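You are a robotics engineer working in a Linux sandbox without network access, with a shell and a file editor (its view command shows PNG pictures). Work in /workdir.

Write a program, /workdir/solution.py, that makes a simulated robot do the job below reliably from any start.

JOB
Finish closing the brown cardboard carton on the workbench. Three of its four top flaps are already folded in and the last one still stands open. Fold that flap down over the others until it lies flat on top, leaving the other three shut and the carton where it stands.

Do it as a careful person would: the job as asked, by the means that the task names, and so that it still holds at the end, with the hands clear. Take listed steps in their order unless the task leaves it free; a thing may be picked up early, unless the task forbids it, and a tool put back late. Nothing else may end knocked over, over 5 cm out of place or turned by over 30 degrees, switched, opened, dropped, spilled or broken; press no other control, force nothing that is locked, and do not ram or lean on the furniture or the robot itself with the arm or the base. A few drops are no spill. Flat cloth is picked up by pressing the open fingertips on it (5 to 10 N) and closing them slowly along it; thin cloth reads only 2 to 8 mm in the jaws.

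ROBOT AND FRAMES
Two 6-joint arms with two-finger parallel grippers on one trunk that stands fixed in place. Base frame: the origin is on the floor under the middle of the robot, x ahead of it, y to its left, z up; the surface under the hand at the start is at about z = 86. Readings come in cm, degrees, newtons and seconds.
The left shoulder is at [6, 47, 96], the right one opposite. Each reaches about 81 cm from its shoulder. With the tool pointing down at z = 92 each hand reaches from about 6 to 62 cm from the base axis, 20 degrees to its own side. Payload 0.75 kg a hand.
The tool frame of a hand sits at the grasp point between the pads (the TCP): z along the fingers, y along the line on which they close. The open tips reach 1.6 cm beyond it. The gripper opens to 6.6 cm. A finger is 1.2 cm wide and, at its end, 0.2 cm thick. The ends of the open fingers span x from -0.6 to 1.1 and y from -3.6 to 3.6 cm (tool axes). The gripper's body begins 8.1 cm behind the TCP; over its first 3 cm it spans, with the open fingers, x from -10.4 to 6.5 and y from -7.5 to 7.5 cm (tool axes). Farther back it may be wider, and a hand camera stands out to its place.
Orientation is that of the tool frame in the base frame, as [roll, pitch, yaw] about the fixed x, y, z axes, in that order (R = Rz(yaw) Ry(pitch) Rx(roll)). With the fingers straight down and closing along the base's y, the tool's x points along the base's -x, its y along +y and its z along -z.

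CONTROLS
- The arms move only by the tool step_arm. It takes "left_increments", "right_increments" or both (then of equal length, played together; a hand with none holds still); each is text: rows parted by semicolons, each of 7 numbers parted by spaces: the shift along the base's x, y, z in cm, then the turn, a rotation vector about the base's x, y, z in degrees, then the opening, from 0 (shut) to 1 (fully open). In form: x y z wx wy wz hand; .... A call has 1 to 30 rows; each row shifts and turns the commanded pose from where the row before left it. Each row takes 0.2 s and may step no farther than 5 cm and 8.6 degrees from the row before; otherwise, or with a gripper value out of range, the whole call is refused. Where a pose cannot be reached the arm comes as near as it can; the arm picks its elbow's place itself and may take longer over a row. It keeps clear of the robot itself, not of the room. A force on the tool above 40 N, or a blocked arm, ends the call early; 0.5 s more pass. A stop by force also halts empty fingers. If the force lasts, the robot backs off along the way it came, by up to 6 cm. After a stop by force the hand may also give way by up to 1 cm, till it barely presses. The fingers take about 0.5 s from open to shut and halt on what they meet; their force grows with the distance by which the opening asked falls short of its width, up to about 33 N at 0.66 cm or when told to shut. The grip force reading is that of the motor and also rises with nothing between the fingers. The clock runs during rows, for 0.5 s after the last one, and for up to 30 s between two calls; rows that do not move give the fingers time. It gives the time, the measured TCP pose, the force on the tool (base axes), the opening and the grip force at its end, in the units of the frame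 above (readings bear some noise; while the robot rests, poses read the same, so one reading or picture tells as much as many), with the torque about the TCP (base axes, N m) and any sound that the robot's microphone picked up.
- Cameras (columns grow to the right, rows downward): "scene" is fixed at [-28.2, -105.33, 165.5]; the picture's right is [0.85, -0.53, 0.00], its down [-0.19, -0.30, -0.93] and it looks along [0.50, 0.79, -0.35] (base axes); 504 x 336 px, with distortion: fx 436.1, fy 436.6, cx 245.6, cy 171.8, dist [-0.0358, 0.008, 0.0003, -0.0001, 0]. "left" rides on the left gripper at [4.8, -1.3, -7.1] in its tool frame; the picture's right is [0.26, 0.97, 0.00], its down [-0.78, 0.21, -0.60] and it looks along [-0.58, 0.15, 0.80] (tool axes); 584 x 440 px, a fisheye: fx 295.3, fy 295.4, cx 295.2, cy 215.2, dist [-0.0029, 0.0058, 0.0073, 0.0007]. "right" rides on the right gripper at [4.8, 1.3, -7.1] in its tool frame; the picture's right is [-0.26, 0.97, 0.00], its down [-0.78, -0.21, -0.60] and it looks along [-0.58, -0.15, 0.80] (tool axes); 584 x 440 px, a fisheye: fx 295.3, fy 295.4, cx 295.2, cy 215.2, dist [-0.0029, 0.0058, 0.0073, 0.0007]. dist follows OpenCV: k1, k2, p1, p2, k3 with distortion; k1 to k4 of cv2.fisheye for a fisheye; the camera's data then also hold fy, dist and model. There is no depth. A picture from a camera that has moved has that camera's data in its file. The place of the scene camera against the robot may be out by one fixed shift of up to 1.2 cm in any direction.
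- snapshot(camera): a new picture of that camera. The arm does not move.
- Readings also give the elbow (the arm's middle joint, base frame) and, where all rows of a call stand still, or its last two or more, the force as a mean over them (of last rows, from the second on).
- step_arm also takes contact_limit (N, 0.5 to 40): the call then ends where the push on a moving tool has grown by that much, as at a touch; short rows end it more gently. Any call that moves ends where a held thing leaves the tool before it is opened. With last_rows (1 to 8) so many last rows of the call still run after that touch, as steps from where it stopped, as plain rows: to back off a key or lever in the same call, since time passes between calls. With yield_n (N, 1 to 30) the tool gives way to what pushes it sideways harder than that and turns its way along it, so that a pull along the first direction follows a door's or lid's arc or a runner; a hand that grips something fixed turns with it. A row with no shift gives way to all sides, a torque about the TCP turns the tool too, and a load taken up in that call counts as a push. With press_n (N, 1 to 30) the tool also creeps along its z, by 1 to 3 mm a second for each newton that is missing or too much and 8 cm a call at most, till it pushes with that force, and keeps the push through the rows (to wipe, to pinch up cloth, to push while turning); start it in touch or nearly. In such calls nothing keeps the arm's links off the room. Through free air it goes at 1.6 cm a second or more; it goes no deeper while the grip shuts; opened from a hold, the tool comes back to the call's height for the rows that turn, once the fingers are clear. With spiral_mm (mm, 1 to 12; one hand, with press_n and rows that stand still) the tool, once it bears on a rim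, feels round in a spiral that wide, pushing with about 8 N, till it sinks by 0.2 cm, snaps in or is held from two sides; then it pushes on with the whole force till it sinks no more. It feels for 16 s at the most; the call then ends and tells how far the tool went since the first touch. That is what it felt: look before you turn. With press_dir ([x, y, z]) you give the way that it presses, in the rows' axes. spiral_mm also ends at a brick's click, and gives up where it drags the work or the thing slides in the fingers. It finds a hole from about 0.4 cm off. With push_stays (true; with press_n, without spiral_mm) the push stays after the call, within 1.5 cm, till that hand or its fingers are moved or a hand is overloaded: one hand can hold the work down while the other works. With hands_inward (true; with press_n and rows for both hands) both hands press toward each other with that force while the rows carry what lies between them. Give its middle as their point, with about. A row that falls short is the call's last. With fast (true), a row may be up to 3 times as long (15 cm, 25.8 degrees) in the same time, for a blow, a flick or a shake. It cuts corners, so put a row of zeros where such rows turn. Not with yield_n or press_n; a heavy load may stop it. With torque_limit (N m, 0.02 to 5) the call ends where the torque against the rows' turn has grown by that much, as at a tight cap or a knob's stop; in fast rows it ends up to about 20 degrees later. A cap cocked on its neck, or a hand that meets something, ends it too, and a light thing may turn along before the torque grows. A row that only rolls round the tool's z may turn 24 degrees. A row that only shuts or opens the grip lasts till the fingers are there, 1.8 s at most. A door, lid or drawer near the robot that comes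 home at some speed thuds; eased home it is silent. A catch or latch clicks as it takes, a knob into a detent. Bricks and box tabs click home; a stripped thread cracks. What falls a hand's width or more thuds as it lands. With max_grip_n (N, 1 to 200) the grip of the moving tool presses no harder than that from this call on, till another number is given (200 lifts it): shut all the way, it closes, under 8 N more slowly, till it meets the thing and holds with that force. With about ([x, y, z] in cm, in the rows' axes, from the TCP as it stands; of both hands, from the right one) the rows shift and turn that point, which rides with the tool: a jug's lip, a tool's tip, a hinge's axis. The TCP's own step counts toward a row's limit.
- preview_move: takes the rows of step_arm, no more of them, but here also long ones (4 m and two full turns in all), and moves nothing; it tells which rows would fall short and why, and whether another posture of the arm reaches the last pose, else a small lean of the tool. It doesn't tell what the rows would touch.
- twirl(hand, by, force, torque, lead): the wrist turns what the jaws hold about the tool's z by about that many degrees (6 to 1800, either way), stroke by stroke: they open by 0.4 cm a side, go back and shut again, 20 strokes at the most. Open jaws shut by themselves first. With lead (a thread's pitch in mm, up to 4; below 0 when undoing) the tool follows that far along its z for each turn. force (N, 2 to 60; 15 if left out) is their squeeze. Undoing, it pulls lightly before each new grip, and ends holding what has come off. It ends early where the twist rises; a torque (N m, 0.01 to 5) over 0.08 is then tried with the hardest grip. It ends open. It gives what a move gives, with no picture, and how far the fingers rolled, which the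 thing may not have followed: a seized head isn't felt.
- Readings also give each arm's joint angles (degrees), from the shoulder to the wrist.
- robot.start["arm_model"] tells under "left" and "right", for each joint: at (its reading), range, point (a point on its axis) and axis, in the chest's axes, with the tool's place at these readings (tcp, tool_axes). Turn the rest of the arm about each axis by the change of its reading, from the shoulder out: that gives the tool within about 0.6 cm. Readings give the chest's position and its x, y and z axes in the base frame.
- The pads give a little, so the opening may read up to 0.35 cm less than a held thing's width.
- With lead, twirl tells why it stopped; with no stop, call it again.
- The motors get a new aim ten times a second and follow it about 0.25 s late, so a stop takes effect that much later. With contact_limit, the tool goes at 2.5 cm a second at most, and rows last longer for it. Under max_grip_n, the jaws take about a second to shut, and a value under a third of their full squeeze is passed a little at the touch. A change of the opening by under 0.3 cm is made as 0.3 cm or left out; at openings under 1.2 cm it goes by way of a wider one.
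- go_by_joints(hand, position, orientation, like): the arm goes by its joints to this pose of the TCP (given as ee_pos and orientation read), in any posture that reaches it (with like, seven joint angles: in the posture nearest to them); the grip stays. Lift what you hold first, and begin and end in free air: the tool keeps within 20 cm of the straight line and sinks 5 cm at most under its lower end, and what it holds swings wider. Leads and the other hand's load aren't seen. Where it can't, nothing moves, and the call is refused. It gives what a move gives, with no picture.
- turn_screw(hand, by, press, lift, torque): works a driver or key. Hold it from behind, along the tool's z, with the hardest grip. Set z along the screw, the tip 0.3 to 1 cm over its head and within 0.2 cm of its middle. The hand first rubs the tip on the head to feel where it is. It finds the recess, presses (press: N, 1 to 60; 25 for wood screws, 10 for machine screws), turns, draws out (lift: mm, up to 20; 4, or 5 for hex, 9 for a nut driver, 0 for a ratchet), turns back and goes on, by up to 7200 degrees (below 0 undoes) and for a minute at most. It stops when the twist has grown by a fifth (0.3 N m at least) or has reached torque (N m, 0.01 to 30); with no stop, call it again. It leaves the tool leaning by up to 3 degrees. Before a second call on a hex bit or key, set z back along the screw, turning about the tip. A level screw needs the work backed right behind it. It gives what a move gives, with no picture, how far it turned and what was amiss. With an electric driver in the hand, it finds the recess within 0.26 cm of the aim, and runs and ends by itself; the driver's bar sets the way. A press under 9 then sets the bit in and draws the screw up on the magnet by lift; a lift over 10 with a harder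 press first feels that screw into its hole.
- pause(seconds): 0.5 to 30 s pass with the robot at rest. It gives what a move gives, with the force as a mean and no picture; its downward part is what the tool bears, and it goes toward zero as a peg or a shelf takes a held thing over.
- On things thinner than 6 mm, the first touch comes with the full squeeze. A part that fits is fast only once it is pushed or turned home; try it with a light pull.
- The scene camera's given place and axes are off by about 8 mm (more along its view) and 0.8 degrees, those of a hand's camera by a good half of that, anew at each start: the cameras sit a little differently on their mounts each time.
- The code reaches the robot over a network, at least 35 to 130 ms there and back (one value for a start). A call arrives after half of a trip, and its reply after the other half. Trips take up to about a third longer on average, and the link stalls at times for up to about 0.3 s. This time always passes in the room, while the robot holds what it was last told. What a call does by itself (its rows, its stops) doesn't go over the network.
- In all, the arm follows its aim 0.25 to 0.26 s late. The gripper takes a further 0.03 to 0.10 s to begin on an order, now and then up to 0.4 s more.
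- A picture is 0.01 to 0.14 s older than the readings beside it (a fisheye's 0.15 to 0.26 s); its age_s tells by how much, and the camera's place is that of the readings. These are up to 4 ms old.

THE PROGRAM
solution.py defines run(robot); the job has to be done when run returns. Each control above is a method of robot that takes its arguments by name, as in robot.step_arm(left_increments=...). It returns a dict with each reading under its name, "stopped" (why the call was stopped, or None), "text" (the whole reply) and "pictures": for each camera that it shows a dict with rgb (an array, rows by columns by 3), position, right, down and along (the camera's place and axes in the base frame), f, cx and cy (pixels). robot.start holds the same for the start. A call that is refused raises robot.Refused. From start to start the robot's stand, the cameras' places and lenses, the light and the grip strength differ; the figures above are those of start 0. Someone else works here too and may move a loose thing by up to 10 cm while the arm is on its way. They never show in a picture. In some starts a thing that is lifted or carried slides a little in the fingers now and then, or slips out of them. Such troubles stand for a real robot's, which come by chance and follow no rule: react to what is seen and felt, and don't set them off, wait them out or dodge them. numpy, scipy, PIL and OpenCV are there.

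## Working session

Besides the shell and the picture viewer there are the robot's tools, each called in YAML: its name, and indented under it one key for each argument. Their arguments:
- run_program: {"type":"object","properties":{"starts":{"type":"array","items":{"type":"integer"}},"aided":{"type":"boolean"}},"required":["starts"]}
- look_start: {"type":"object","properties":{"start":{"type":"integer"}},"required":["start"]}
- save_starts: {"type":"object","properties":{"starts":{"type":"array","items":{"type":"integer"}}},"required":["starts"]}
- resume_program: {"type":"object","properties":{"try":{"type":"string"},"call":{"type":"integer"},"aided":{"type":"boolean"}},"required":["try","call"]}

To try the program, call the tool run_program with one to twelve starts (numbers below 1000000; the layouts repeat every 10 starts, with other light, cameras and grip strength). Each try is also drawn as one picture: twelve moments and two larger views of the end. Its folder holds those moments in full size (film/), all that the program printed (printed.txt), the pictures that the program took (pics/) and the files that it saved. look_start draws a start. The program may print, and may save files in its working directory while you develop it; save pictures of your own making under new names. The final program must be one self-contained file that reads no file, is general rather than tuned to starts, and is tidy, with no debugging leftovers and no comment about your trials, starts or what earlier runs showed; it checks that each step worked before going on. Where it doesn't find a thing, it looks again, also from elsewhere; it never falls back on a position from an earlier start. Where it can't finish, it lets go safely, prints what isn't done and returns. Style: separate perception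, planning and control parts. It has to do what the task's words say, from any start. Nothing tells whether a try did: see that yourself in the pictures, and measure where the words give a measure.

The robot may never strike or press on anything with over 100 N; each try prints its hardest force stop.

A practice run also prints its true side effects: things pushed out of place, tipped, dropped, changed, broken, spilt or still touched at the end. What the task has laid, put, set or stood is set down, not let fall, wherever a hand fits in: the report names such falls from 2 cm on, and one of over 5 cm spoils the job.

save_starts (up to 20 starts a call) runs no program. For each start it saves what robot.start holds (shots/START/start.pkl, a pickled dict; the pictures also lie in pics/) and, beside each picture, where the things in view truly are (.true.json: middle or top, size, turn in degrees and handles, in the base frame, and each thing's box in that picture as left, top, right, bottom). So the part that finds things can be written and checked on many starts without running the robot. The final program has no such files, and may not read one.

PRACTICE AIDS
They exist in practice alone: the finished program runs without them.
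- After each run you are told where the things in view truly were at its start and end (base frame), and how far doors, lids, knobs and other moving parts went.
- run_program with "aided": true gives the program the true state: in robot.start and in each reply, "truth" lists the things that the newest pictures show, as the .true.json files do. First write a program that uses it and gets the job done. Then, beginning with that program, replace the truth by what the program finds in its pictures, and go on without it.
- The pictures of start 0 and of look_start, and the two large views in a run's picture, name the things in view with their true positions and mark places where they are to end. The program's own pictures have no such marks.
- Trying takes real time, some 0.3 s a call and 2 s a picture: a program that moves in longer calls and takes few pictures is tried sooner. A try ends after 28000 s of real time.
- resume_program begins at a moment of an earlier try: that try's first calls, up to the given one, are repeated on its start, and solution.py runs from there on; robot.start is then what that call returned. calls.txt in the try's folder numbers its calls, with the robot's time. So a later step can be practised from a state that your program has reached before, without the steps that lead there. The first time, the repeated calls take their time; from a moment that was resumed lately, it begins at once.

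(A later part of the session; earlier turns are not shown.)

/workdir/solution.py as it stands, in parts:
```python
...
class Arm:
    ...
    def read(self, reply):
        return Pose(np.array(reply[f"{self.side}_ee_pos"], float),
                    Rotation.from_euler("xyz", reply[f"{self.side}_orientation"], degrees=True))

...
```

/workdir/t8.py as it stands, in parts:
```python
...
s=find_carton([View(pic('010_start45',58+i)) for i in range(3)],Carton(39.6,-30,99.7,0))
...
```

run_program:
  starts: [100,211,322,433,544,655,766,877,988,1099,1202,1315]

```text
start 100: the program ran to its end; ended at 62 s after 38 calls; force stops 0; side effects: none; picture: runs/013_start100/film.png
truly, at the start (base frame, cm): front carton flap middle [39.0, 1.6, 111.6], turned to 100.0 degrees (shut 0.0, open 255.0); back carton flap middle [39.0, -22.6, 104.2], turned to -0.0 degrees (shut 0.0, open 255.0); purple idler wheel bearing middle [30.0, 38.0, 88.6], slid to 0.0 (shut 0.0, open 0.7); pliers middle [28.3, 52.7, 86.8], turned -70.0 degrees; idler wheel middle [30.0, 38.0, 87.1], turned -180.0 degrees; printed spacer middle [30.0, -57.0, 86.9], turned -180.0 degrees; yellow idler wheel bearing middle [30.0, 30.0, 88.6], slid to 0.0 (shut 0.0, open 0.7); grey idler wheel bearing middle [38.0, 30.0, 88.6], slid to 0.0 (shut 0.0, open 0.7); idler wheel middle [30.0, 30.0, 87.1], turned -180.0 degrees; printed spacer middle [30.0, -65.0, 86.9], turned -180.0 degrees; right carton flap middle [29.4, -15.0, 104.2], turned to -0.0 degrees (shut 0.0, open 255.0); idler wheel middle [38.0, 30.0, 87.1], turned -180.0 degrees; mini printer load button middle [54.2, 45.7, 90.5], slid to -0.0 (shut 0.0, open 0.3); printed spacer middle [38.0, -65.0, 86.9], turned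 180.0 degrees; mini printer home button middle [54.2, 49.1, 90.5], slid to -0.0 (shut 0.0, open 0.3); mini printer print button middle [54.2, 42.3, 90.5], slid to -0.0 (shut 0.0, open 0.3)
truly, at the end (base frame, cm): front carton flap middle [39.0, -7.4, 104.2], turned to -0.0 degrees (shut 0.0, open 255.0); back carton flap middle [39.0, -22.6, 104.2], turned to -0.0 degrees (shut 0.0, open 255.0); right carton flap middle [29.4, -15.0, 104.2], turned to -0.0 degrees (shut 0.0, open 255.0); left carton flap middle [48.6, -15.0, 104.2], turned to -0.0 degrees (shut 0.0, open 255.0); purple idler wheel bearing middle [30.0, 38.0, 88.6], slid to 0.0 (shut 0.0, open 0.7); yellow idler wheel bearing middle [30.0, 30.0, 88.6], slid to 0.0 (shut 0.0, open 0.7); idler wheel middle [30.0, 38.0, 87.1], turned -180.0 degrees; grey idler wheel bearing middle [38.0, 30.0, 88.6], slid to 0.0 (shut 0.0, open 0.7); idler wheel middle [30.0, 30.0, 87.1], turned -180.0 degrees
truly, parts that move: front carton flap turns from 0 (shut) to 255 (open) degrees: 100 at the start, -0 to 100 on the way, -0 at the end; back carton flap turns from 0 (shut) to 255 (open) degrees: -0 at the start, -0 to -0 on the way, -0 at the end; purple idler wheel bearing slides from 0 (shut) to 7 (open) mm: 0 at the start, 0 to 0 on the way, 0 at the end; yellow idler wheel bearing slides from 0 (shut) to 7 (open) mm: 0 at the start, 0 to 0 on the way, 0 at the end; grey idler wheel bearing slides from 0 (shut) to 7 (open) mm: 0 at the start, 0 to 0 on the way, 0 at the end; right carton flap turns from 0 (shut) to 255 (open) degrees: -0 at the start, -0 to -0 on the way, -0 at the end; mini printer load button slides from 0 (shut) to 3 (open) mm: -0 at the start, -0 to -0 on the way, -0 at the end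; mini printer home button slides from 0 (shut) to 3 (open) mm: -0 at the start, -0 to -0 on the way, -0 at the end
Done: the last flap lies flat on the carton and the hands are clear.

start 211: the program ran to its end; ended at 60 s after 37 calls; force stops 0; side effects: none; picture: runs/013_start211/film.png
truly, at the start (base frame, cm): front carton flap middle [44.0, 1.6, 111.6], turned to 100.0 degrees (shut 0.0, open 255.0); purple idler wheel bearing middle [35.0, 38.0, 88.6], slid to 0.0 (shut 0.0, open 0.7); pliers middle [33.3, 52.7, 86.8], turned -70.0 degrees; back carton flap middle [44.0, -22.6, 104.2], turned to -0.0 degrees (shut 0.0, open 255.0); idler wheel middle [35.0, 38.0, 87.1], turned -180.0 degrees; printed spacer middle [35.0, -57.0, 86.9], turned -180.0 degrees; yellow idler wheel bearing middle [35.0, 30.0, 88.6], slid to 0.0 (shut 0.0, open 0.7); idler wheel middle [35.0, 30.0, 87.1], turned -180.0 degrees; right carton flap middle [34.4, -15.0, 104.2], turned to -0.0 degrees (shut 0.0, open 255.0); printed spacer middle [35.0, -65.0, 86.9], turned -180.0 degrees; grey idler wheel bearing middle [43.0, 30.0, 88.6], slid to 0.0 (shut 0.0, open 0.7); wire brush middle [34.0, 73.0, 88.0], turned -80.0 degrees; idler wheel middle [43.0, 30.0, 87.1], turned -180.0 degrees; printed spacer middle [43.0, -65.0, 86.9], turned 180.0 degrees; sample spool middle [47.5, 67.0, 88.1], turned -70.0 degrees; mini printer load button middle [59.2, 45.7, 90.5], slid to -0.0 (shut 0.0, open 0.3)
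truly, at the end (base frame, cm): front carton flap middle [44.0, -7.4, 104.2], turned to -0.0 degrees (shut 0.0, open 255.0); back carton flap middle [44.0, -22.6, 104.2], turned to -0.0 degrees (shut 0.0, open 255.0); right carton flap middle [34.4, -15.0, 104.2], turned to -0.0 degrees (shut 0.0, open 255.0); purple idler wheel bearing middle [35.0, 38.0, 88.6], slid to 0.0 (shut 0.0, open 0.7); yellow idler wheel bearing middle [35.0, 30.0, 88.6], slid to 0.0 (shut 0.0, open 0.7); idler wheel middle [35.0, 38.0, 87.1], turned -180.0 degrees; idler wheel middle [35.0, 30.0, 87.1], turned -180.0 degrees; left carton flap middle [53.6, -15.0, 104.2], turned to -0.0 degrees (shut 0.0, open 255.0); pliers middle [33.3, 52.7, 86.8], turned -70.0 degrees; grey idler wheel bearing middle [43.0, 30.0, 88.6], slid to 0.0 (shut 0.0, open 0.7)
truly, parts that move: front carton flap turns from 0 (shut) to 255 (open) degrees: 100 at the start, -0 to 100 on the way, -0 at the end; purple idler wheel bearing slides from 0 (shut) to 7 (open) mm: 0 at the start, 0 to 0 on the way, 0 at the end; back carton flap turns from 0 (shut) to 255 (open) degrees: -0 at the start, -0 to -0 on the way, -0 at the end; yellow idler wheel bearing slides from 0 (shut) to 7 (open) mm: 0 at the start, 0 to 0 on the way, 0 at the end; right carton flap turns from 0 (shut) to 255 (open) degrees: -0 at the start, -0 to -0 on the way, -0 at the end; grey idler wheel bearing slides from 0 (shut) to 7 (open) mm: 0 at the start, 0 to 0 on the way, 0 at the end; mini printer load button slides from 0 (shut) to 3 (open) mm: -0 at the start, -0 to -0 on the way, -0 at the end; black damper foot rubber cap slides from 0 (shut) to 7 (open) mm: -0 at the start, -0 to -0 on the way, -0 at the end
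Done: the last flap lies flat on the carton and the hands are clear.

start 322: the program ran to its end; ended at 62 s after 38 calls; force stops 0; side effects: none; picture: runs/013_start322/film.png
truly, at the start (base frame, cm): front carton flap middle [39.0, -3.4, 111.6], turned to 100.0 degrees (shut 0.0, open 255.0); back carton flap middle [39.0, -27.6, 104.2], turned to -0.0 degrees (shut 0.0, open 255.0); pliers middle [28.3, 47.7, 86.8], turned -70.0 degrees; right carton flap middle [29.4, -20.0, 104.2], turned to -0.0 degrees (shut 0.0, open 255.0); purple idler wheel bearing middle [30.0, 33.0, 88.6], slid to 0.0 (shut 0.0, open 0.7); idler wheel middle [30.0, 33.0, 87.1], turned -180.0 degrees; printed spacer middle [30.0, -62.0, 86.9], turned -180.0 degrees; wire brush middle [29.0, 68.0, 88.0], turned -80.0 degrees; sample spool middle [42.5, 62.0, 88.1], turned -70.0 degrees; left carton flap middle [48.6, -20.0, 104.2], turned to -0.0 degrees (shut 0.0, open 255.0); yellow idler wheel bearing middle [30.0, 25.0, 88.6], slid to 0.0 (shut 0.0, open 0.7); mini printer home button middle [54.2, 44.1, 90.5], slid to -0.0 (shut 0.0, open 0.3); black damper foot rubber cap middle [52.0, -43.0, 88.6], slid to -0.0 (shut 0.0, open 0.7); mini printer load button middle [54.2, 40.7, 90.5], slid to -0.0 (shut 0.0, open 0.3); grey idler wheel bearing middle [38.0, 25.0, 88.6], slid to 0.0 (shut 0.0, open 0.7); idler wheel middle [30.0, 25.0, 87.1], turned -180.0 degrees
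truly, at the end (base frame, cm): front carton flap middle [39.0, -12.4, 104.2], turned to -0.0 degrees (shut 0.0, open 255.0); back carton flap middle [39.0, -27.6, 104.2], turned to -0.0 degrees (shut 0.0, open 255.0); right carton flap middle [29.4, -20.0, 104.2], turned to -0.0 degrees (shut 0.0, open 255.0); left carton flap middle [48.6, -20.0, 104.2], turned to -0.0 degrees (shut 0.0, open 255.0); purple idler wheel bearing middle [30.0, 33.0, 88.6], slid to 0.0 (shut 0.0, open 0.7); idler wheel middle [30.0, 33.0, 87.1], turned -180.0 degrees; pliers middle [28.3, 47.7, 86.8], turned -70.0 degrees; yellow idler wheel bearing middle [30.0, 25.0, 88.6], slid to 0.0 (shut 0.0, open 0.7); open carton middle [39.0, -20.0, 95.0], turned -180.0 degrees
truly, parts that move: front carton flap turns from 0 (shut) to 255 (open) degrees: 100 at the start, -0 to 100 on the way, -0 at the end; back carton flap turns from 0 (shut) to 255 (open) degrees: -0 at the start, -0 to -0 on the way, -0 at the end; right carton flap turns from 0 (shut) to 255 (open) degrees: -0 at the start, -0 to -0 on the way, -0 at the end; purple idler wheel bearing slides from 0 (shut) to 7 (open) mm: 0 at the start, 0 to 0 on the way, 0 at the end; left carton flap turns from 0 (shut) to 255 (open) degrees: -0 at the start, -0 to -0 on the way, -0 at the end; yellow idler wheel bearing slides from 0 (shut) to 7 (open) mm: 0 at the start, 0 to 0 on the way, 0 at the end; mini printer home button slides from 0 (shut) to 3 (open) mm: -0 at the start, -0 to -0 on the way, -0 at the end; black damper foot rubber cap slides from 0 (shut) to 7 (open) mm: -0 at the start, -0 to -0 on the way, -0 at the end
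Done: the last flap lies flat on the carton and the hands are clear.

start 433: the program ran to its end; ended at 58 s after 37 calls; force stops 0; side effects: none; picture: runs/013_start433/film.png
truly, at the start (base frame, cm): front carton flap middle [39.0, 1.6, 111.6], turned to 100.0 degrees (shut 0.0, open 255.0); back carton flap middle [39.0, -22.6, 104.2], turned to -0.0 degrees (shut 0.0, open 255.0); purple idler wheel bearing middle [30.0, 38.0, 88.6], slid to 0.0 (shut 0.0, open 0.7); pliers middle [28.3, 52.7, 86.8], turned -70.0 degrees; idler wheel middle [30.0, 38.0, 87.1], turned -180.0 degrees; printed spacer middle [30.0, -57.0, 86.9], turned -180.0 degrees; yellow idler wheel bearing middle [30.0, 30.0, 88.6], slid to 0.0 (shut 0.0, open 0.7); grey idler wheel bearing middle [38.0, 30.0, 88.6], slid to 0.0 (shut 0.0, open 0.7); idler wheel middle [30.0, 30.0, 87.1], turned -180.0 degrees; printed spacer middle [30.0, -65.0, 86.9], turned -180.0 degrees; right carton flap middle [29.4, -15.0, 104.2], turned to -0.0 degrees (shut 0.0, open 255.0); idler wheel middle [38.0, 30.0, 87.1], turned -180.0 degrees; printed spacer middle [38.0, -65.0, 86.9], turned 180.0 degrees; mini printer load button middle [54.2, 45.7, 90.5], slid to -0.0 (shut 0.0, open 0.3); mini printer home button middle [54.2, 49.1, 90.5], slid to -0.0 (shut 0.0, open 0.3); mini printer print button middle [54.2, 42.3, 90.5], slid to -0.0 (shut 0.0, open 0.3)
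truly, at the end (base frame, cm): front carton flap middle [39.0, -7.4, 104.2], turned to -0.0 degrees (shut 0.0, open 255.0); back carton flap middle [39.0, -22.6, 104.2], turned to -0.0 degrees (shut 0.0, open 255.0); right carton flap middle [29.4, -15.0, 104.2], turned to -0.0 degrees (shut 0.0, open 255.0); purple idler wheel bearing middle [30.0, 38.0, 88.6], slid to 0.0 (shut 0.0, open 0.7); left carton flap middle [48.6, -15.0, 104.2], turned to -0.0 degrees (shut 0.0, open 255.0); yellow idler wheel bearing middle [30.0, 30.0, 88.6], slid to 0.0 (shut 0.0, open 0.7); idler wheel middle [30.0, 38.0, 87.1], turned -180.0 degrees; grey idler wheel bearing middle [38.0, 30.0, 88.6], slid to 0.0 (shut 0.0, open 0.7); idler wheel middle [30.0, 30.0, 87.1], turned -180.0 degrees; pliers middle [28.3, 52.7, 86.8], turned -70.0 degrees
truly, parts that move: front carton flap turns from 0 (shut) to 255 (open) degrees: 100 at the start, -0 to 100 on the way, -0 at the end; back carton flap turns from 0 (shut) to 255 (open) degrees: -0 at the start, -0 to -0 on the way, -0 at the end; purple idler wheel bearing slides from 0 (shut) to 7 (open) mm: 0 at the start, 0 to 0 on the way, 0 at the end; yellow idler wheel bearing slides from 0 (shut) to 7 (open) mm: 0 at the start, 0 to 0 on the way, 0 at the end; grey idler wheel bearing slides from 0 (shut) to 7 (open) mm: 0 at the start, 0 to 0 on the way, 0 at the end; right carton flap turns from 0 (shut) to 255 (open) degrees: -0 at the start, -0 to -0 on the way, -0 at the end; mini printer load button slides from 0 (shut) to 3 (open) mm: -0 at the start, -0 to -0 on the way, -0 at the end; mini printer home button slides from 0 (shut) to 3 (open) mm: -0 at the start, -0 to -0 on the way, -0 at the end
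Done: the last flap lies flat on the carton and the hands are clear.

start 544: the program ran to its end; ended at 59 s after 37 calls; force stops 0; side effects: none; picture: runs/013_start544/film.png
truly, at the start (base frame, cm): front carton flap middle [44.0, 1.6, 111.6], turned to 100.0 degrees (shut 0.0, open 255.0); purple idler wheel bearing middle [35.0, 38.0, 88.6], slid to 0.0 (shut 0.0, open 0.7); pliers middle [33.3, 52.7, 86.8], turned -70.0 degrees; back carton flap middle [44.0, -22.6, 104.2], turned to -0.0 degrees (shut 0.0, open 255.0); idler wheel middle [35.0, 38.0, 87.1], turned -180.0 degrees; printed spacer middle [35.0, -57.0, 86.9], turned -180.0 degrees; yellow idler wheel bearing middle [35.0, 30.0, 88.6], slid to 0.0 (shut 0.0, open 0.7); idler wheel middle [35.0, 30.0, 87.1], turned -180.0 degrees; right carton flap middle [34.4, -15.0, 104.2], turned to -0.0 degrees (shut 0.0, open 255.0); printed spacer middle [35.0, -65.0, 86.9], turned -180.0 degrees; wire brush middle [34.0, 73.0, 88.0], turned -80.0 degrees; printed spacer middle [43.0, -65.0, 86.9], turned 180.0 degrees; sample spool middle [47.5, 67.0, 88.1], turned -70.0 degrees; mini printer load button middle [59.2, 45.7, 90.5], slid to -0.0 (shut 0.0, open 0.3); mini printer home button middle [59.2, 49.1, 90.5], slid to -0.0 (shut 0.0, open 0.3); mini printer print button middle [59.2, 42.3, 90.5], slid to -0.0 (shut 0.0, open 0.3)
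truly, at the end (base frame, cm): front carton flap middle [44.0, -7.4, 104.2], turned to -0.0 degrees (shut 0.0, open 255.0); back carton flap middle [44.0, -22.6, 104.2], turned to -0.0 degrees (shut 0.0, open 255.0); right carton flap middle [34.4, -15.0, 104.2], turned to -0.0 degrees (shut 0.0, open 255.0); purple idler wheel bearing middle [35.0, 38.0, 88.6], slid to 0.0 (shut 0.0, open 0.7); yellow idler wheel bearing middle [35.0, 30.0, 88.6], slid to 0.0 (shut 0.0, open 0.7); idler wheel middle [35.0, 38.0, 87.1], turned -180.0 degrees; left carton flap middle [53.6, -15.0, 104.2], turned to -0.0 degrees (shut 0.0, open 255.0); idler wheel middle [35.0, 30.0, 87.1], turned -180.0 degrees
truly, parts that move: front carton flap turns from 0 (shut) to 255 (open) degrees: 100 at the start, -0 to 100 on the way, -0 at the end; purple idler wheel bearing slides from 0 (shut) to 7 (open) mm: 0 at the start, 0 to 0 on the way, 0 at the end; back carton flap turns from 0 (shut) to 255 (open) degrees: -0 at the start, -0 to -0 on the way, -0 at the end; yellow idler wheel bearing slides from 0 (shut) to 7 (open) mm: 0 at the start, 0 to 0 on the way, 0 at the end; right carton flap turns from 0 (shut) to 255 (open) degrees: -0 at the start, -0 to -0 on the way, -0 at the end; mini printer load button slides from 0 (shut) to 3 (open) mm: -0 at the start, -0 to -0 on the way, -0 at the end; mini printer home button slides from 0 (shut) to 3 (open) mm: -0 at the start, -0 to -0 on the way, -0 at the end; mini printer print button slides from 0 (shut) to 3 (open) mm: -0 at the start, -0 to -0 on the way, -0 at the end
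Done: the last flap lies flat on the carton and the hands are clear.

start 655: the program ran to its end; ended at 57 s after 37 calls; force stops 0; side effects: none; picture: runs/013_start655/film.png
truly, at the start (base frame, cm): front carton flap middle [39.0, -3.4, 111.6], turned to 100.0 degrees (shut 0.0, open 255.0); back carton flap middle [39.0, -27.6, 104.2], turned to -0.0 degrees (shut 0.0, open 255.0); right carton flap middle [29.4, -20.0, 104.2], turned to -0.0 degrees (shut 0.0, open 255.0); pliers middle [28.3, 47.7, 86.8], turned -70.0 degrees; purple idler wheel bearing middle [30.0, 33.0, 88.6], slid to 0.0 (shut 0.0, open 0.7); idler wheel middle [30.0, 33.0, 87.1], turned -180.0 degrees; printed spacer middle [30.0, -62.0, 86.9], turned -180.0 degrees; wire brush middle [29.0, 68.0, 88.0], turned -80.0 degrees; sample spool middle [42.5, 62.0, 88.1], turned -70.0 degrees; left carton flap middle [48.6, -20.0, 104.2], turned to -0.0 degrees (shut 0.0, open 255.0); yellow idler wheel bearing middle [30.0, 25.0, 88.6], slid to 0.0 (shut 0.0, open 0.7); mini printer home button middle [54.2, 44.1, 90.5], slid to -0.0 (shut 0.0, open 0.3); black damper foot rubber cap middle [52.0, -43.0, 88.6], slid to -0.0 (shut 0.0, open 0.7); mini printer load button middle [54.2, 40.7, 90.5], slid to -0.0 (shut 0.0, open 0.3); grey idler wheel bearing middle [38.0, 25.0, 88.6], slid to 0.0 (shut 0.0, open 0.7); idler wheel middle [30.0, 25.0, 87.1], turned -180.0 degrees
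truly, at the end (base frame, cm): front carton flap middle [39.0, -12.4, 104.2], turned to -0.0 degrees (shut 0.0, open 255.0); back carton flap middle [39.0, -27.6, 104.2], turned to -0.0 degrees (shut 0.0, open 255.0); right carton flap middle [29.4, -20.0, 104.2], turned to -0.0 degrees (shut 0.0, open 255.0); left carton flap middle [48.6, -20.0, 104.2], turned to -0.0 degrees (shut 0.0, open 255.0); purple idler wheel bearing middle [30.0, 33.0, 88.6], slid to 0.0 (shut 0.0, open 0.7); idler wheel middle [30.0, 33.0, 87.1], turned -180.0 degrees; pliers middle [28.3, 47.7, 86.8], turned -70.0 degrees; yellow idler wheel bearing middle [30.0, 25.0, 88.6], slid to 0.0 (shut 0.0, open 0.7)
truly, parts that move: front carton flap turns from 0 (shut) to 255 (open) degrees: 100 at the start, -0 to 100 on the way, -0 at the end; back carton flap turns from 0 (shut) to 255 (open) degrees: -0 at the start, -0 to -0 on the way, -0 at the end; right carton flap turns from 0 (shut) to 255 (open) degrees: -0 at the start, -0 to -0 on the way, -0 at the end; purple idler wheel bearing slides from 0 (shut) to 7 (open) mm: 0 at the start, 0 to 0 on the way, 0 at the end; left carton flap turns from 0 (shut) to 255 (open) degrees: -0 at the start, -0 to -0 on the way, -0 at the end; yellow idler wheel bearing slides from 0 (shut) to 7 (open) mm: 0 at the start, 0 to 0 on the way, 0 at the end; mini printer home button slides from 0 (shut) to 3 (open) mm: -0 at the start, -0 to -0 on the way, -0 at the end; black damper foot rubber cap slides from 0 (shut) to 7 (open) mm: -0 at the start, -0 to -0 on the way, -0 at the end
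Done: the last flap lies flat on the carton and the hands are clear.

start 766: the program ran to its end; ended at 63 s after 39 calls; force stops 0; side effects: none; picture: runs/013_start766/film.png
truly, at the start (base frame, cm): front carton flap middle [39.0, 1.6, 111.6], turned to 100.0 degrees (shut 0.0, open 255.0); back carton flap middle [39.0, -22.6, 104.2], turned to -0.0 degrees (shut 0.0, open 255.0); purple idler wheel bearing middle [30.0, 38.0, 88.6], slid to 0.0 (shut 0.0, open 0.7); pliers middle [28.3, 52.7, 86.8], turned -70.0 degrees; idler wheel middle [30.0, 38.0, 87.1], turned -180.0 degrees; printed spacer middle [30.0, -57.0, 86.9], turned -180.0 degrees; yellow idler wheel bearing middle [30.0, 30.0, 88.6], slid to 0.0 (shut 0.0, open 0.7); grey idler wheel bearing middle [38.0, 30.0, 88.6], slid to 0.0 (shut 0.0, open 0.7); idler wheel middle [30.0, 30.0, 87.1], turned -180.0 degrees; printed spacer middle [30.0, -65.0, 86.9], turned -180.0 degrees; right carton flap middle [29.4, -15.0, 104.2], turned to -0.0 degrees (shut 0.0, open 255.0); idler wheel middle [38.0, 30.0, 87.1], turned -180.0 degrees; printed spacer middle [38.0, -65.0, 86.9], turned 180.0 degrees; mini printer load button middle [54.2, 45.7, 90.5], slid to -0.0 (shut 0.0, open 0.3); mini printer home button middle [54.2, 49.1, 90.5], slid to -0.0 (shut 0.0, open 0.3); mini printer print button middle [54.2, 42.3, 90.5], slid to -0.0 (shut 0.0, open 0.3)
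truly, at the end (base frame, cm): front carton flap middle [39.0, -7.4, 104.2], turned to -0.0 degrees (shut 0.0, open 255.0); back carton flap middle [39.0, -22.6, 104.2], turned to -0.0 degrees (shut 0.0, open 255.0); right carton flap middle [29.4, -15.0, 104.2], turned to -0.0 degrees (shut 0.0, open 255.0); left carton flap middle [48.6, -15.0, 104.2], turned to -0.0 degrees (shut 0.0, open 255.0); purple idler wheel bearing middle [30.0, 38.0, 88.6], slid to 0.0 (shut 0.0, open 0.7); yellow idler wheel bearing middle [30.0, 30.0, 88.6], slid to 0.0 (shut 0.0, open 0.7); idler wheel middle [30.0, 38.0, 87.1], turned -180.0 degrees; grey idler wheel bearing middle [38.0, 30.0, 88.6], slid to 0.0 (shut 0.0, open 0.7)
truly, parts that move: front carton flap turns from 0 (shut) to 255 (open) degrees: 100 at the start, -0 to 100 on the way, -0 at the end; back carton flap turns from 0 (shut) to 255 (open) degrees: -0 at the start, -0 to -0 on the way, -0 at the end; purple idler wheel bearing slides from 0 (shut) to 7 (open) mm: 0 at the start, 0 to 0 on the way, 0 at the end; yellow idler wheel bearing slides from 0 (shut) to 7 (open) mm: 0 at the start, 0 to 0 on the way, 0 at the end; grey idler wheel bearing slides from 0 (shut) to 7 (open) mm: 0 at the start, 0 to 0 on the way, 0 at the end; right carton flap turns from 0 (shut) to 255 (open) degrees: -0 at the start, -0 to -0 on the way, -0 at the end; mini printer load button slides from 0 (shut) to 3 (open) mm: -0 at the start, -0 to -0 on the way, -0 at the end; mini printer home button slides from 0 (shut) to 3 (open) mm: -0 at the start, -0 to -0 on the way, -0 at the end
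Done: the last flap lies flat on the carton and the hands are clear.

start 877: the program ran to its end; ended at 56 s after 36 calls; force stops 0; side effects: none; picture: runs/013_start877/film.png
truly, at the start (base frame, cm): front carton flap middle [44.0, 1.6, 111.6], turned to 100.0 degrees (shut 0.0, open 255.0); purple idler wheel bearing middle [35.0, 38.0, 88.6], slid to 0.0 (shut 0.0, open 0.7); pliers middle [33.3, 52.7, 86.8], turned -70.0 degrees; back carton flap middle [44.0, -22.6, 104.2], turned to -0.0 degrees (shut 0.0, open 255.0); idler wheel middle [35.0, 38.0, 87.1], turned -180.0 degrees; printed spacer middle [35.0, -57.0, 86.9], turned -180.0 degrees; yellow idler wheel bearing middle [35.0, 30.0, 88.6], slid to 0.0 (shut 0.0, open 0.7); idler wheel middle [35.0, 30.0, 87.1], turned -180.0 degrees; right carton flap middle [34.4, -15.0, 104.2], turned to -0.0 degrees (shut 0.0, open 255.0); printed spacer middle [35.0, -65.0, 86.9], turned -180.0 degrees; grey idler wheel bearing middle [43.0, 30.0, 88.6], slid to 0.0 (shut 0.0, open 0.7); wire brush middle [34.0, 73.0, 88.0], turned -80.0 degrees; idler wheel middle [43.0, 30.0, 87.1], turned -180.0 degrees; printed spacer middle [43.0, -65.0, 86.9], turned 180.0 degrees; sample spool middle [47.5, 67.0, 88.1], turned -70.0 degrees; mini printer load button middle [59.2, 45.7, 90.5], slid to -0.0 (shut 0.0, open 0.3)
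truly, at the end (base frame, cm): front carton flap middle [44.0, -7.4, 104.2], turned to -0.0 degrees (shut 0.0, open 255.0); back carton flap middle [44.0, -22.6, 104.2], turned to -0.0 degrees (shut 0.0, open 255.0); right carton flap middle [34.4, -15.0, 104.2], turned to -0.0 degrees (shut 0.0, open 255.0); purple idler wheel bearing middle [35.0, 38.0, 88.6], slid to 0.0 (shut 0.0, open 0.7); yellow idler wheel bearing middle [35.0, 30.0, 88.6], slid to 0.0 (shut 0.0, open 0.7); idler wheel middle [35.0, 38.0, 87.1], turned -180.0 degrees; idler wheel middle [35.0, 30.0, 87.1], turned -180.0 degrees; pliers middle [33.3, 52.7, 86.8], turned -70.0 degrees; left carton flap middle [53.6, -15.0, 104.2], turned to -0.0 degrees (shut 0.0, open 255.0); grey idler wheel bearing middle [43.0, 30.0, 88.6], slid to 0.0 (shut 0.0, open 0.7)
truly, parts that move: front carton flap turns from 0 (shut) to 255 (open) degrees: 100 at the start, -0 to 100 on the way, -0 at the end; purple idler wheel bearing slides from 0 (shut) to 7 (open) mm: 0 at the start, 0 to 0 on the way, 0 at the end; back carton flap turns from 0 (shut) to 255 (open) degrees: -0 at the start, -0 to -0 on the way, -0 at the end; yellow idler wheel bearing slides from 0 (shut) to 7 (open) mm: 0 at the start, 0 to 0 on the way, 0 at the end; right carton flap turns from 0 (shut) to 255 (open) degrees: -0 at the start, -0 to -0 on the way, -0 at the end; grey idler wheel bearing slides from 0 (shut) to 7 (open) mm: 0 at the start, 0 to 0 on the way, 0 at the end; mini printer load button slides from 0 (shut) to 3 (open) mm: -0 at the start, -0 to -0 on the way, -0 at the end; black damper foot rubber cap slides from 0 (shut) to 7 (open) mm: -0 at the start, -0 to -0 on the way, -0 at the end
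Done: the last flap lies flat on the carton and the hands are clear.

start 988: the program ran to its end; ended at 58 s after 38 calls; force stops 0; side effects: none; picture: runs/013_start988/film.png
truly, at the start (base frame, cm): front carton flap middle [39.0, -3.4, 111.6], turned to 100.0 degrees (shut 0.0, open 255.0); back carton flap middle [39.0, -27.6, 104.2], turned to -0.0 degrees (shut 0.0, open 255.0); pliers middle [28.3, 47.7, 86.8], turned -70.0 degrees; right carton flap middle [29.4, -20.0, 104.2], turned to -0.0 degrees (shut 0.0, open 255.0); purple idler wheel bearing middle [30.0, 33.0, 88.6], slid to 0.0 (shut 0.0, open 0.7); idler wheel middle [30.0, 33.0, 87.1], turned -180.0 degrees; printed spacer middle [30.0, -62.0, 86.9], turned -180.0 degrees; wire brush middle [29.0, 68.0, 88.0], turned -80.0 degrees; sample spool middle [42.5, 62.0, 88.1], turned -70.0 degrees; left carton flap middle [48.6, -20.0, 104.2], turned to -0.0 degrees (shut 0.0, open 255.0); mini printer home button middle [54.2, 44.1, 90.5], slid to -0.0 (shut 0.0, open 0.3); yellow idler wheel bearing middle [30.0, 25.0, 88.6], slid to 0.0 (shut 0.0, open 0.7); black damper foot rubber cap middle [52.0, -43.0, 88.6], slid to -0.0 (shut 0.0, open 0.7); mini printer load button middle [54.2, 40.7, 90.5], slid to -0.0 (shut 0.0, open 0.3); grey idler wheel bearing middle [38.0, 25.0, 88.6], slid to 0.0 (shut 0.0, open 0.7); idler wheel middle [30.0, 25.0, 87.1], turned -180.0 degrees
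truly, at the end (base frame, cm): front carton flap middle [39.0, -12.4, 104.2], turned to -0.0 degrees (shut 0.0, open 255.0); back carton flap middle [39.0, -27.6, 104.2], turned to -0.0 degrees (shut 0.0, open 255.0); right carton flap middle [29.4, -20.0, 104.2], turned to -0.0 degrees (shut 0.0, open 255.0); left carton flap middle [48.6, -20.0, 104.2], turned to -0.0 degrees (shut 0.0, open 255.0); purple idler wheel bearing middle [30.0, 33.0, 88.6], slid to 0.0 (shut 0.0, open 0.7); idler wheel middle [30.0, 33.0, 87.1], turned -180.0 degrees; pliers middle [28.3, 47.7, 86.8], turned -70.0 degrees; yellow idler wheel bearing middle [30.0, 25.0, 88.6], slid to 0.0 (shut 0.0, open 0.7); open carton middle [39.0, -20.0, 95.0], turned -180.0 degrees
truly, parts that move: front carton flap turns from 0 (shut) to 255 (open) degrees: 100 at the start, -0 to 100 on the way, -0 at the end; back carton flap turns from 0 (shut) to 255 (open) degrees: -0 at the start, -0 to -0 on the way, -0 at the end; right carton flap turns from 0 (shut) to 255 (open) degrees: -0 at the start, -0 to -0 on the way, -0 at the end; purple idler wheel bearing slides from 0 (shut) to 7 (open) mm: 0 at the start, 0 to 0 on the way, 0 at the end; left carton flap turns from 0 (shut) to 255 (open) degrees: -0 at the start, -0 to -0 on the way, -0 at the end; mini printer home button slides from 0 (shut) to 3 (open) mm: -0 at the start, -0 to -0 on the way, -0 at the end; yellow idler wheel bearing slides from 0 (shut) to 7 (open) mm: 0 at the start, 0 to 0 on the way, 0 at the end; black damper foot rubber cap slides from 0 (shut) to 7 (open) mm: -0 at the start, -0 to -0 on the way, -0 at the end
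Done: the last flap lies flat on the carton and the hands are clear.

start 1099: the program ran to its end; ended at 64 s after 39 calls; force stops 0; side effects: none; picture: runs/013_start1099/film.png
truly, at the start (base frame, cm): front carton flap middle [39.0, 1.6, 111.6], turned to 100.0 degrees (shut 0.0, open 255.0); back carton flap middle [39.0, -22.6, 104.2], turned to -0.0 degrees (shut 0.0, open 255.0); purple idler wheel bearing middle [30.0, 38.0, 88.6], slid to 0.0 (shut 0.0, open 0.7); pliers middle [28.3, 52.7, 86.8], turned -70.0 degrees; idler wheel middle [30.0, 38.0, 87.1], turned -180.0 degrees; printed spacer middle [30.0, -57.0, 86.9], turned -180.0 degrees; yellow idler wheel bearing middle [30.0, 30.0, 88.6], slid to 0.0 (shut 0.0, open 0.7); grey idler wheel bearing middle [38.0, 30.0, 88.6], slid to 0.0 (shut 0.0, open 0.7); idler wheel middle [30.0, 30.0, 87.1], turned -180.0 degrees; printed spacer middle [30.0, -65.0, 86.9], turned -180.0 degrees; right carton flap middle [29.4, -15.0, 104.2], turned to -0.0 degrees (shut 0.0, open 255.0); idler wheel middle [38.0, 30.0, 87.1], turned -180.0 degrees; printed spacer middle [38.0, -65.0, 86.9], turned 180.0 degrees; mini printer load button middle [54.2, 45.7, 90.5], slid to -0.0 (shut 0.0, open 0.3); mini printer home button middle [54.2, 49.1, 90.5], slid to -0.0 (shut 0.0, open 0.3); mini printer print button middle [54.2, 42.3, 90.5], slid to -0.0 (shut 0.0, open 0.3)
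truly, at the end (base frame, cm): front carton flap middle [39.0, -7.4, 104.2], turned to -0.0 degrees (shut 0.0, open 255.0); back carton flap middle [39.0, -22.6, 104.2], turned to -0.0 degrees (shut 0.0, open 255.0); right carton flap middle [29.4, -15.0, 104.2], turned to -0.0 degrees (shut 0.0, open 255.0); purple idler wheel bearing middle [30.0, 38.0, 88.6], slid to 0.0 (shut 0.0, open 0.7); left carton flap middle [48.6, -15.0, 104.2], turned to -0.0 degrees (shut 0.0, open 255.0); yellow idler wheel bearing middle [30.0, 30.0, 88.6], slid to 0.0 (shut 0.0, open 0.7); idler wheel middle [30.0, 38.0, 87.1], turned -180.0 degrees; grey idler wheel bearing middle [38.0, 30.0, 88.6], slid to 0.0 (shut 0.0, open 0.7); idler wheel middle [30.0, 30.0, 87.1], turned -180.0 degrees; pliers middle [28.3, 52.7, 86.8], turned -70.0 degrees
truly, parts that move: front carton flap turns from 0 (shut) to 255 (open) degrees: 100 at the start, -0 to 100 on the way, -0 at the end; back carton flap turns from 0 (shut) to 255 (open) degrees: -0 at the start, -0 to -0 on the way, -0 at the end; purple idler wheel bearing slides from 0 (shut) to 7 (open) mm: 0 at the start, 0 to 0 on the way, 0 at the end; yellow idler wheel bearing slides from 0 (shut) to 7 (open) mm: 0 at the start, 0 to 0 on the way, 0 at the end; grey idler wheel bearing slides from 0 (shut) to 7 (open) mm: 0 at the start, 0 to 0 on the way, 0 at the end; right carton flap turns from 0 (shut) to 255 (open) degrees: -0 at the start, -0 to -0 on the way, -0 at the end; mini printer load button slides from 0 (shut) to 3 (open) mm: -0 at the start, -0 to -0 on the way, -0 at the end; mini printer home button slides from 0 (shut) to 3 (open) mm: -0 at the start, -0 to -0 on the way, -0 at the end
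Done: the last flap lies flat on the carton and the hands are clear.

start 1202: the program ran to its end; ended at 61 s after 40 calls; force stops 0; side effects: none; picture: runs/013_start1202/film.png
truly, at the start (base frame, cm): front carton flap middle [39.0, -3.4, 111.6], turned to 100.0 degrees (shut 0.0, open 255.0); back carton flap middle [39.0, -27.6, 104.2], turned to -0.0 degrees (shut 0.0, open 255.0); pliers middle [28.3, 47.7, 86.8], turned -70.0 degrees; right carton flap middle [29.4, -20.0, 104.2], turned to -0.0 degrees (shut 0.0, open 255.0); purple idler wheel bearing middle [30.0, 33.0, 88.6], slid to 0.0 (shut 0.0, open 0.7); idler wheel middle [30.0, 33.0, 87.1], turned -180.0 degrees; printed spacer middle [30.0, -62.0, 86.9], turned -180.0 degrees; wire brush middle [29.0, 68.0, 88.0], turned -80.0 degrees; sample spool middle [42.5, 62.0, 88.1], turned -70.0 degrees; left carton flap middle [48.6, -20.0, 104.2], turned to -0.0 degrees (shut 0.0, open 255.0); yellow idler wheel bearing middle [30.0, 25.0, 88.6], slid to 0.0 (shut 0.0, open 0.7); mini printer home button middle [54.2, 44.1, 90.5], slid to -0.0 (shut 0.0, open 0.3); black damper foot rubber cap middle [52.0, -43.0, 88.6], slid to -0.0 (shut 0.0, open 0.7); mini printer load button middle [54.2, 40.7, 90.5], slid to -0.0 (shut 0.0, open 0.3); grey idler wheel bearing middle [38.0, 25.0, 88.6], slid to 0.0 (shut 0.0, open 0.7); idler wheel middle [30.0, 25.0, 87.1], turned -180.0 degrees
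truly, at the end (base frame, cm): front carton flap middle [39.0, -12.4, 104.2], turned to -0.0 degrees (shut 0.0, open 255.0); back carton flap middle [39.0, -27.6, 104.2], turned to -0.0 degrees (shut 0.0, open 255.0); right carton flap middle [29.4, -20.0, 104.2], turned to -0.0 degrees (shut 0.0, open 255.0); left carton flap middle [48.6, -20.0, 104.2], turned to -0.0 degrees (shut 0.0, open 255.0); purple idler wheel bearing middle [30.0, 33.0, 88.6], slid to 0.0 (shut 0.0, open 0.7); idler wheel middle [30.0, 33.0, 87.1], turned -180.0 degrees; pliers middle [28.3, 47.7, 86.8], turned -70.0 degrees; yellow idler wheel bearing middle [30.0, 25.0, 88.6], slid to 0.0 (shut 0.0, open 0.7); open carton middle [39.0, -20.0, 95.0], turned -180.0 degrees
truly, parts that move: front carton flap turns from 0 (shut) to 255 (open) degrees: 100 at the start, -0 to 100 on the way, -0 at the end; back carton flap turns from 0 (shut) to 255 (open) degrees: -0 at the start, -0 to -0 on the way, -0 at the end; right carton flap turns from 0 (shut) to 255 (open) degrees: -0 at the start, -0 to -0 on the way, -0 at the end; purple idler wheel bearing slides from 0 (shut) to 7 (open) mm: 0 at the start, 0 to 0 on the way, 0 at the end; left carton flap turns from 0 (shut) to 255 (open) degrees: -0 at the start, -0 to -0 on the way, -0 at the end; yellow idler wheel bearing slides from 0 (shut) to 7 (open) mm: 0 at the start, 0 to 0 on the way, 0 at the end; mini printer home button slides from 0 (shut) to 3 (open) mm: -0 at the start, -0 to -0 on the way, -0 at the end; black damper foot rubber cap slides from 0 (shut) to 7 (open) mm: -0 at the start, -0 to -0 on the way, -0 at the end
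Done: the last flap lies flat on the carton and the hands are clear.

start 1315: the program ran to its end; ended at 61 s after 38 calls; force stops 0; side effects: none; picture: runs/013_start1315/film.png
truly, at the start (base frame, cm): front carton flap middle [39.0, -3.4, 111.6], turned to 100.0 degrees (shut 0.0, open 255.0); back carton flap middle [39.0, -27.6, 104.2], turned to -0.0 degrees (shut 0.0, open 255.0); right carton flap middle [29.4, -20.0, 104.2], turned to -0.0 degrees (shut 0.0, open 255.0); pliers middle [28.3, 47.7, 86.8], turned -70.0 degrees; purple idler wheel bearing middle [30.0, 33.0, 88.6], slid to 0.0 (shut 0.0, open 0.7); idler wheel middle [30.0, 33.0, 87.1], turned -180.0 degrees; printed spacer middle [30.0, -62.0, 86.9], turned -180.0 degrees; wire brush middle [29.0, 68.0, 88.0], turned -80.0 degrees; sample spool middle [42.5, 62.0, 88.1], turned -70.0 degrees; left carton flap middle [48.6, -20.0, 104.2], turned to -0.0 degrees (shut 0.0, open 255.0); yellow idler wheel bearing middle [30.0, 25.0, 88.6], slid to 0.0 (shut 0.0, open 0.7); mini printer home button middle [54.2, 44.1, 90.5], slid to -0.0 (shut 0.0, open 0.3); black damper foot rubber cap middle [52.0, -43.0, 88.6], slid to -0.0 (shut 0.0, open 0.7); mini printer load button middle [54.2, 40.7, 90.5], slid to -0.0 (shut 0.0, open 0.3); grey idler wheel bearing middle [38.0, 25.0, 88.6], slid to 0.0 (shut 0.0, open 0.7); idler wheel middle [30.0, 25.0, 87.1], turned -180.0 degrees
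truly, at the end (base frame, cm): front carton flap middle [39.0, -12.4, 104.2], turned to -0.0 degrees (shut 0.0, open 255.0); back carton flap middle [39.0, -27.6, 104.2], turned to -0.0 degrees (shut 0.0, open 255.0); right carton flap middle [29.4, -20.0, 104.2], turned to -0.0 degrees (shut 0.0, open 255.0); left carton flap middle [48.6, -20.0, 104.2], turned to -0.0 degrees (shut 0.0, open 255.0); purple idler wheel bearing middle [30.0, 33.0, 88.6], slid to 0.0 (shut 0.0, open 0.7); idler wheel middle [30.0, 33.0, 87.1], turned -180.0 degrees; pliers middle [28.3, 47.7, 86.8], turned -70.0 degrees; yellow idler wheel bearing middle [30.0, 25.0, 88.6], slid to 0.0 (shut 0.0, open 0.7)
truly, parts that move: front carton flap turns from 0 (shut) to 255 (open) degrees: 100 at the start, -0 to 100 on the way, -0 at the end; back carton flap turns from 0 (shut) to 255 (open) degrees: -0 at the start, -0 to -0 on the way, -0 at the end; right carton flap turns from 0 (shut) to 255 (open) degrees: -0 at the start, -0 to -0 on the way, -0 at the end; purple idler wheel bearing slides from 0 (shut) to 7 (open) mm: 0 at the start, 0 to 0 on the way, 0 at the end; left carton flap turns from 0 (shut) to 255 (open) degrees: -0 at the start, -0 to -0 on the way, -0 at the end; yellow idler wheel bearing slides from 0 (shut) to 7 (open) mm: 0 at the start, 0 to 0 on the way, 0 at the end; mini printer home button slides from 0 (shut) to 3 (open) mm: -0 at the start, -0 to -0 on the way, -0 at the end; black damper foot rubber cap slides from 0 (shut) to 7 (open) mm: -0 at the start, -0 to -0 on the way, -0 at the end
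Done: the last flap lies flat on the carton and the hands are clear.
```

View /workdir/runs/013_start1315/film.png

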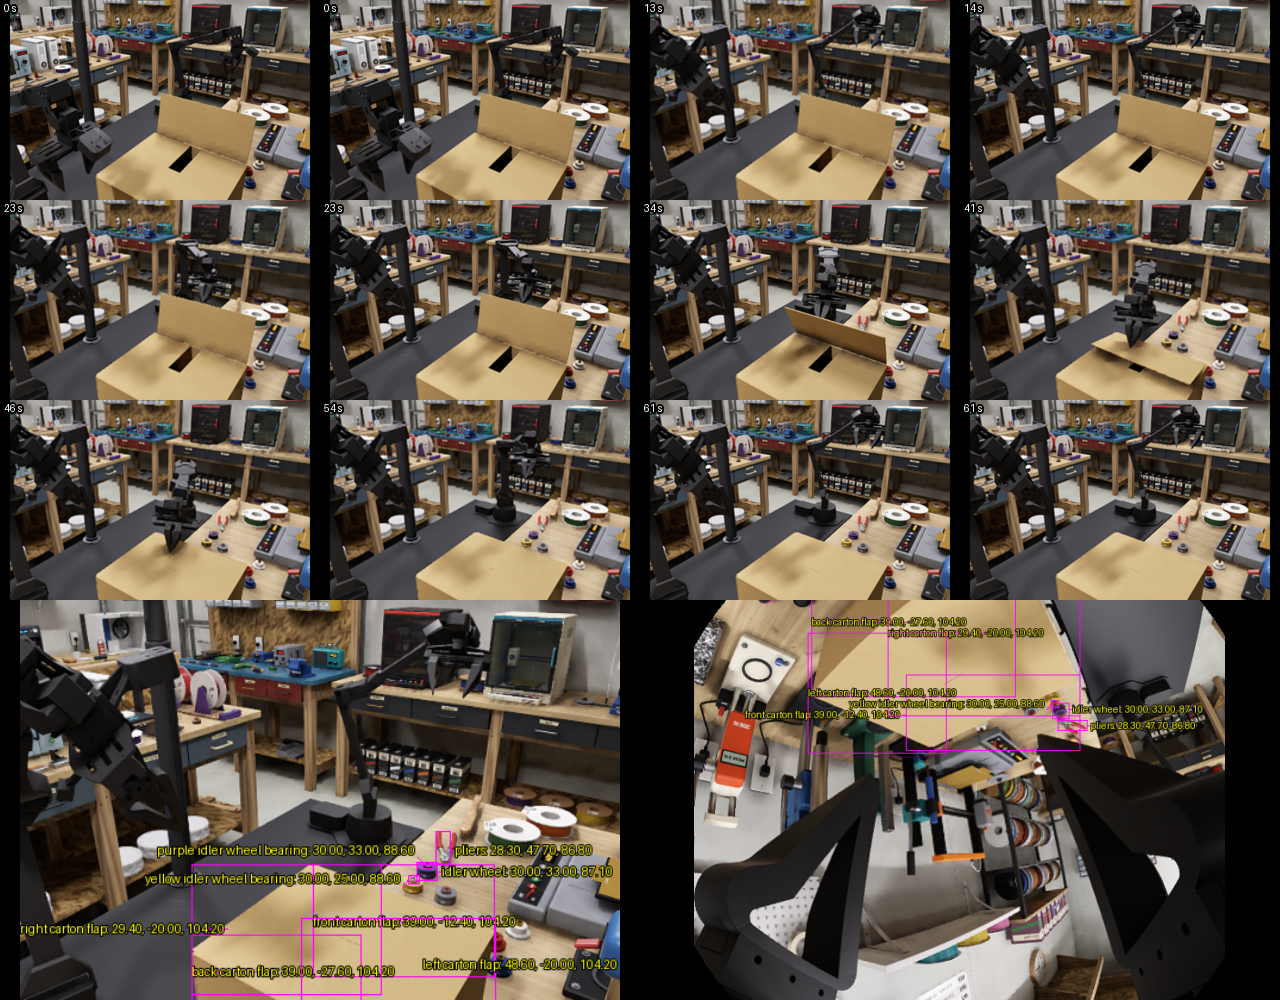

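```bash
cd /workdir && cmp solution.py runs/013_start1315/solution.py && echo same; python - <<'E'
import ast,re
src=open('solution.py').read();t=ast.parse(src)
names=[n.id for s in t.body if isinstance(s,ast.Assign) for n in s.targets]+[n.name for n in ast.walk(t) if isinstance(n,(ast.FunctionDef,ast.ClassDef))]+[a.asname or a.name for s in t.body if isinstance(s,(ast.Import,ast.ImportFrom)) for a in s.names]
print('used once only:',[n for n in names if len(re.findall(r'\b'+n+r'\b',src))<2])
E
grep -n "#\|print(" solution.py; sed -n '/^class CartonCloser/,$p' solution.py
```

```text
same
used once only: []
78:# ---------------------------------------------------------------- perception
420:# ------------------------------------------------------------------ planning
427:# Where the fingertips meet the flap: along it and out on it, as shares, and their last tilt.
523:# ------------------------------------------------------------------- control
710:                print(f"Could not draw the {arm.side} hand fully clear: {trouble}")
719:            print(f"Backing off: {trouble}")
722:            print("Done: the last flap lies flat on the carton and the hands are clear.")
724:    print("Not done: the last flap was not seen lying flat on the carton.")
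class CartonCloser:
    """The job, step by step. One hand folds; the other watches from the far side."""

    def __init__(self, robot):
        self.robot = robot
        self.arms = [Arm(robot, side) for side in SIDES]
        self.carton = None
        self.setbacks = 0

    def views(self, cameras):
        return [View(self.robot.snapshot(camera=camera)["pictures"][camera]) for camera in cameras]

    def roles(self):
        """The arm behind the flap, which folds, and the other one."""
        return sorted(self.arms, key=lambda arm: -arm.shoulder @ self.carton.outward)

    def survey(self):
        """Find the carton with both hands raised, looking from elsewhere if need be."""
        expected = self.carton
        if expected is None:
            glimpse = find_carton(self.views(["scene"]))
            expected = glimpse and glimpse.carton
        targets = [Carton(x, y, 0.0, 0.0).top for x, y in SEARCH_SPOTS]
        if expected is not None:
            targets = [(expected.top + expected.hinge) / 2] * 2 + targets
        for choice, target in enumerate(targets, self.setbacks):
            for arm in self.arms:
                arm.watch(target, choice)
            sighting = find_carton(self.views([*SIDES, "scene"]), self.carton)
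            if sighting is not None:
                self.carton = sighting.carton
                return sighting
        raise Setback("the carton was not found")

    def confirm(self, fold, cameras):
        """Look again and make sure that the carton still stands where the plan has it."""
        sighting = find_carton(self.views(cameras), self.carton)
        if sighting is None:
            raise Setback("the carton went out of sight")
        self.carton = sighting.carton
        if has_moved(fold.carton, self.carton):
            raise Setback("the carton has moved")

    def plan(self, arm):
        for fold in possible_folds(self.carton, arm.shoulder):
            if arm.can_reach(fold.whole_way()):
                return fold
        raise Setback("the flap is out of reach")

    def feel_home(self, arm, fold):
        """Lower the fingertips by small strides until the carton's top holds them up."""
        top = fold.hover.position[2] - HOVER
        heights = [arm.pose.position[2]]
        while arm.aim.position[2] - FEEL_STRIDE > top - DEEPEST:
            arm.move([arm.aim.shifted(-FEEL_STRIDE * UP)], FEEL_STEP, 0)
            heights.append(arm.pose.position[2])
            held_up = len(heights) > 2 and heights[-3] - heights[-1] < 0.4 * FEEL_STRIDE
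            if held_up and heights[-1] < top + TOP_TOLERANCE:
                return
        raise Setback("the fingertips did not feel the carton's top")

    def fold(self):
        arm, watcher = self.roles()
        fold = self.plan(arm)
        arm.set_opening(0.0)
        arm.move([fold.overhead, fold.behind(STANDOFF)])
        self.confirm(fold, [*SIDES, "scene"])
        arm.move([fold.behind(NEAR)], APPROACH_STEP, 0)
        arm.move(fold.arc(fold.start_angle, CHECK_ANGLE), FOLD_STEP)
        self.confirm(fold, [watcher.side, "scene"])
        if self.carton.angle > CHECK_ANGLE + 22.0:
            raise Setback("the flap did not follow the fingertips")
        arm.move(fold.arc(CHECK_ANGLE, fold.hover_angle), FOLD_STEP, 0)
        self.feel_home(arm, fold)
        arm.move([fold.hover], FOLD_STEP, 0)
        arm.move([fold.overhead], settle=0)

    def seen_shut(self):
        sighting = self.survey()
        return is_shut(sighting, SIDES.index(self.roles()[1].side))

    def close(self):
        if not self.seen_shut():
            self.fold()
            if not self.seen_shut():
                raise Setback("the flap is not seen lying flat")

    def back_off(self):
        """Draw both hands clear; the next survey then looks from somewhere else."""
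        self.setbacks += 1
        for arm in self.arms:
            try:
                arm.withdraw()
            except (Setback, self.robot.Refused) as trouble:
                print(f"Could not draw the {arm.side} hand fully clear: {trouble}")


def run(robot):
    closer = CartonCloser(robot)
    for _ in range(ATTEMPTS):
        try:
            closer.close()
        except (Setback, robot.Refused) as trouble:
            print(f"Backing off: {trouble}")
            closer.back_off()
        else:
            print("Done: the last flap lies flat on the carton and the hands are clear.")
            return
    print("Not done: the last flap was not seen lying flat on the carton.")
```

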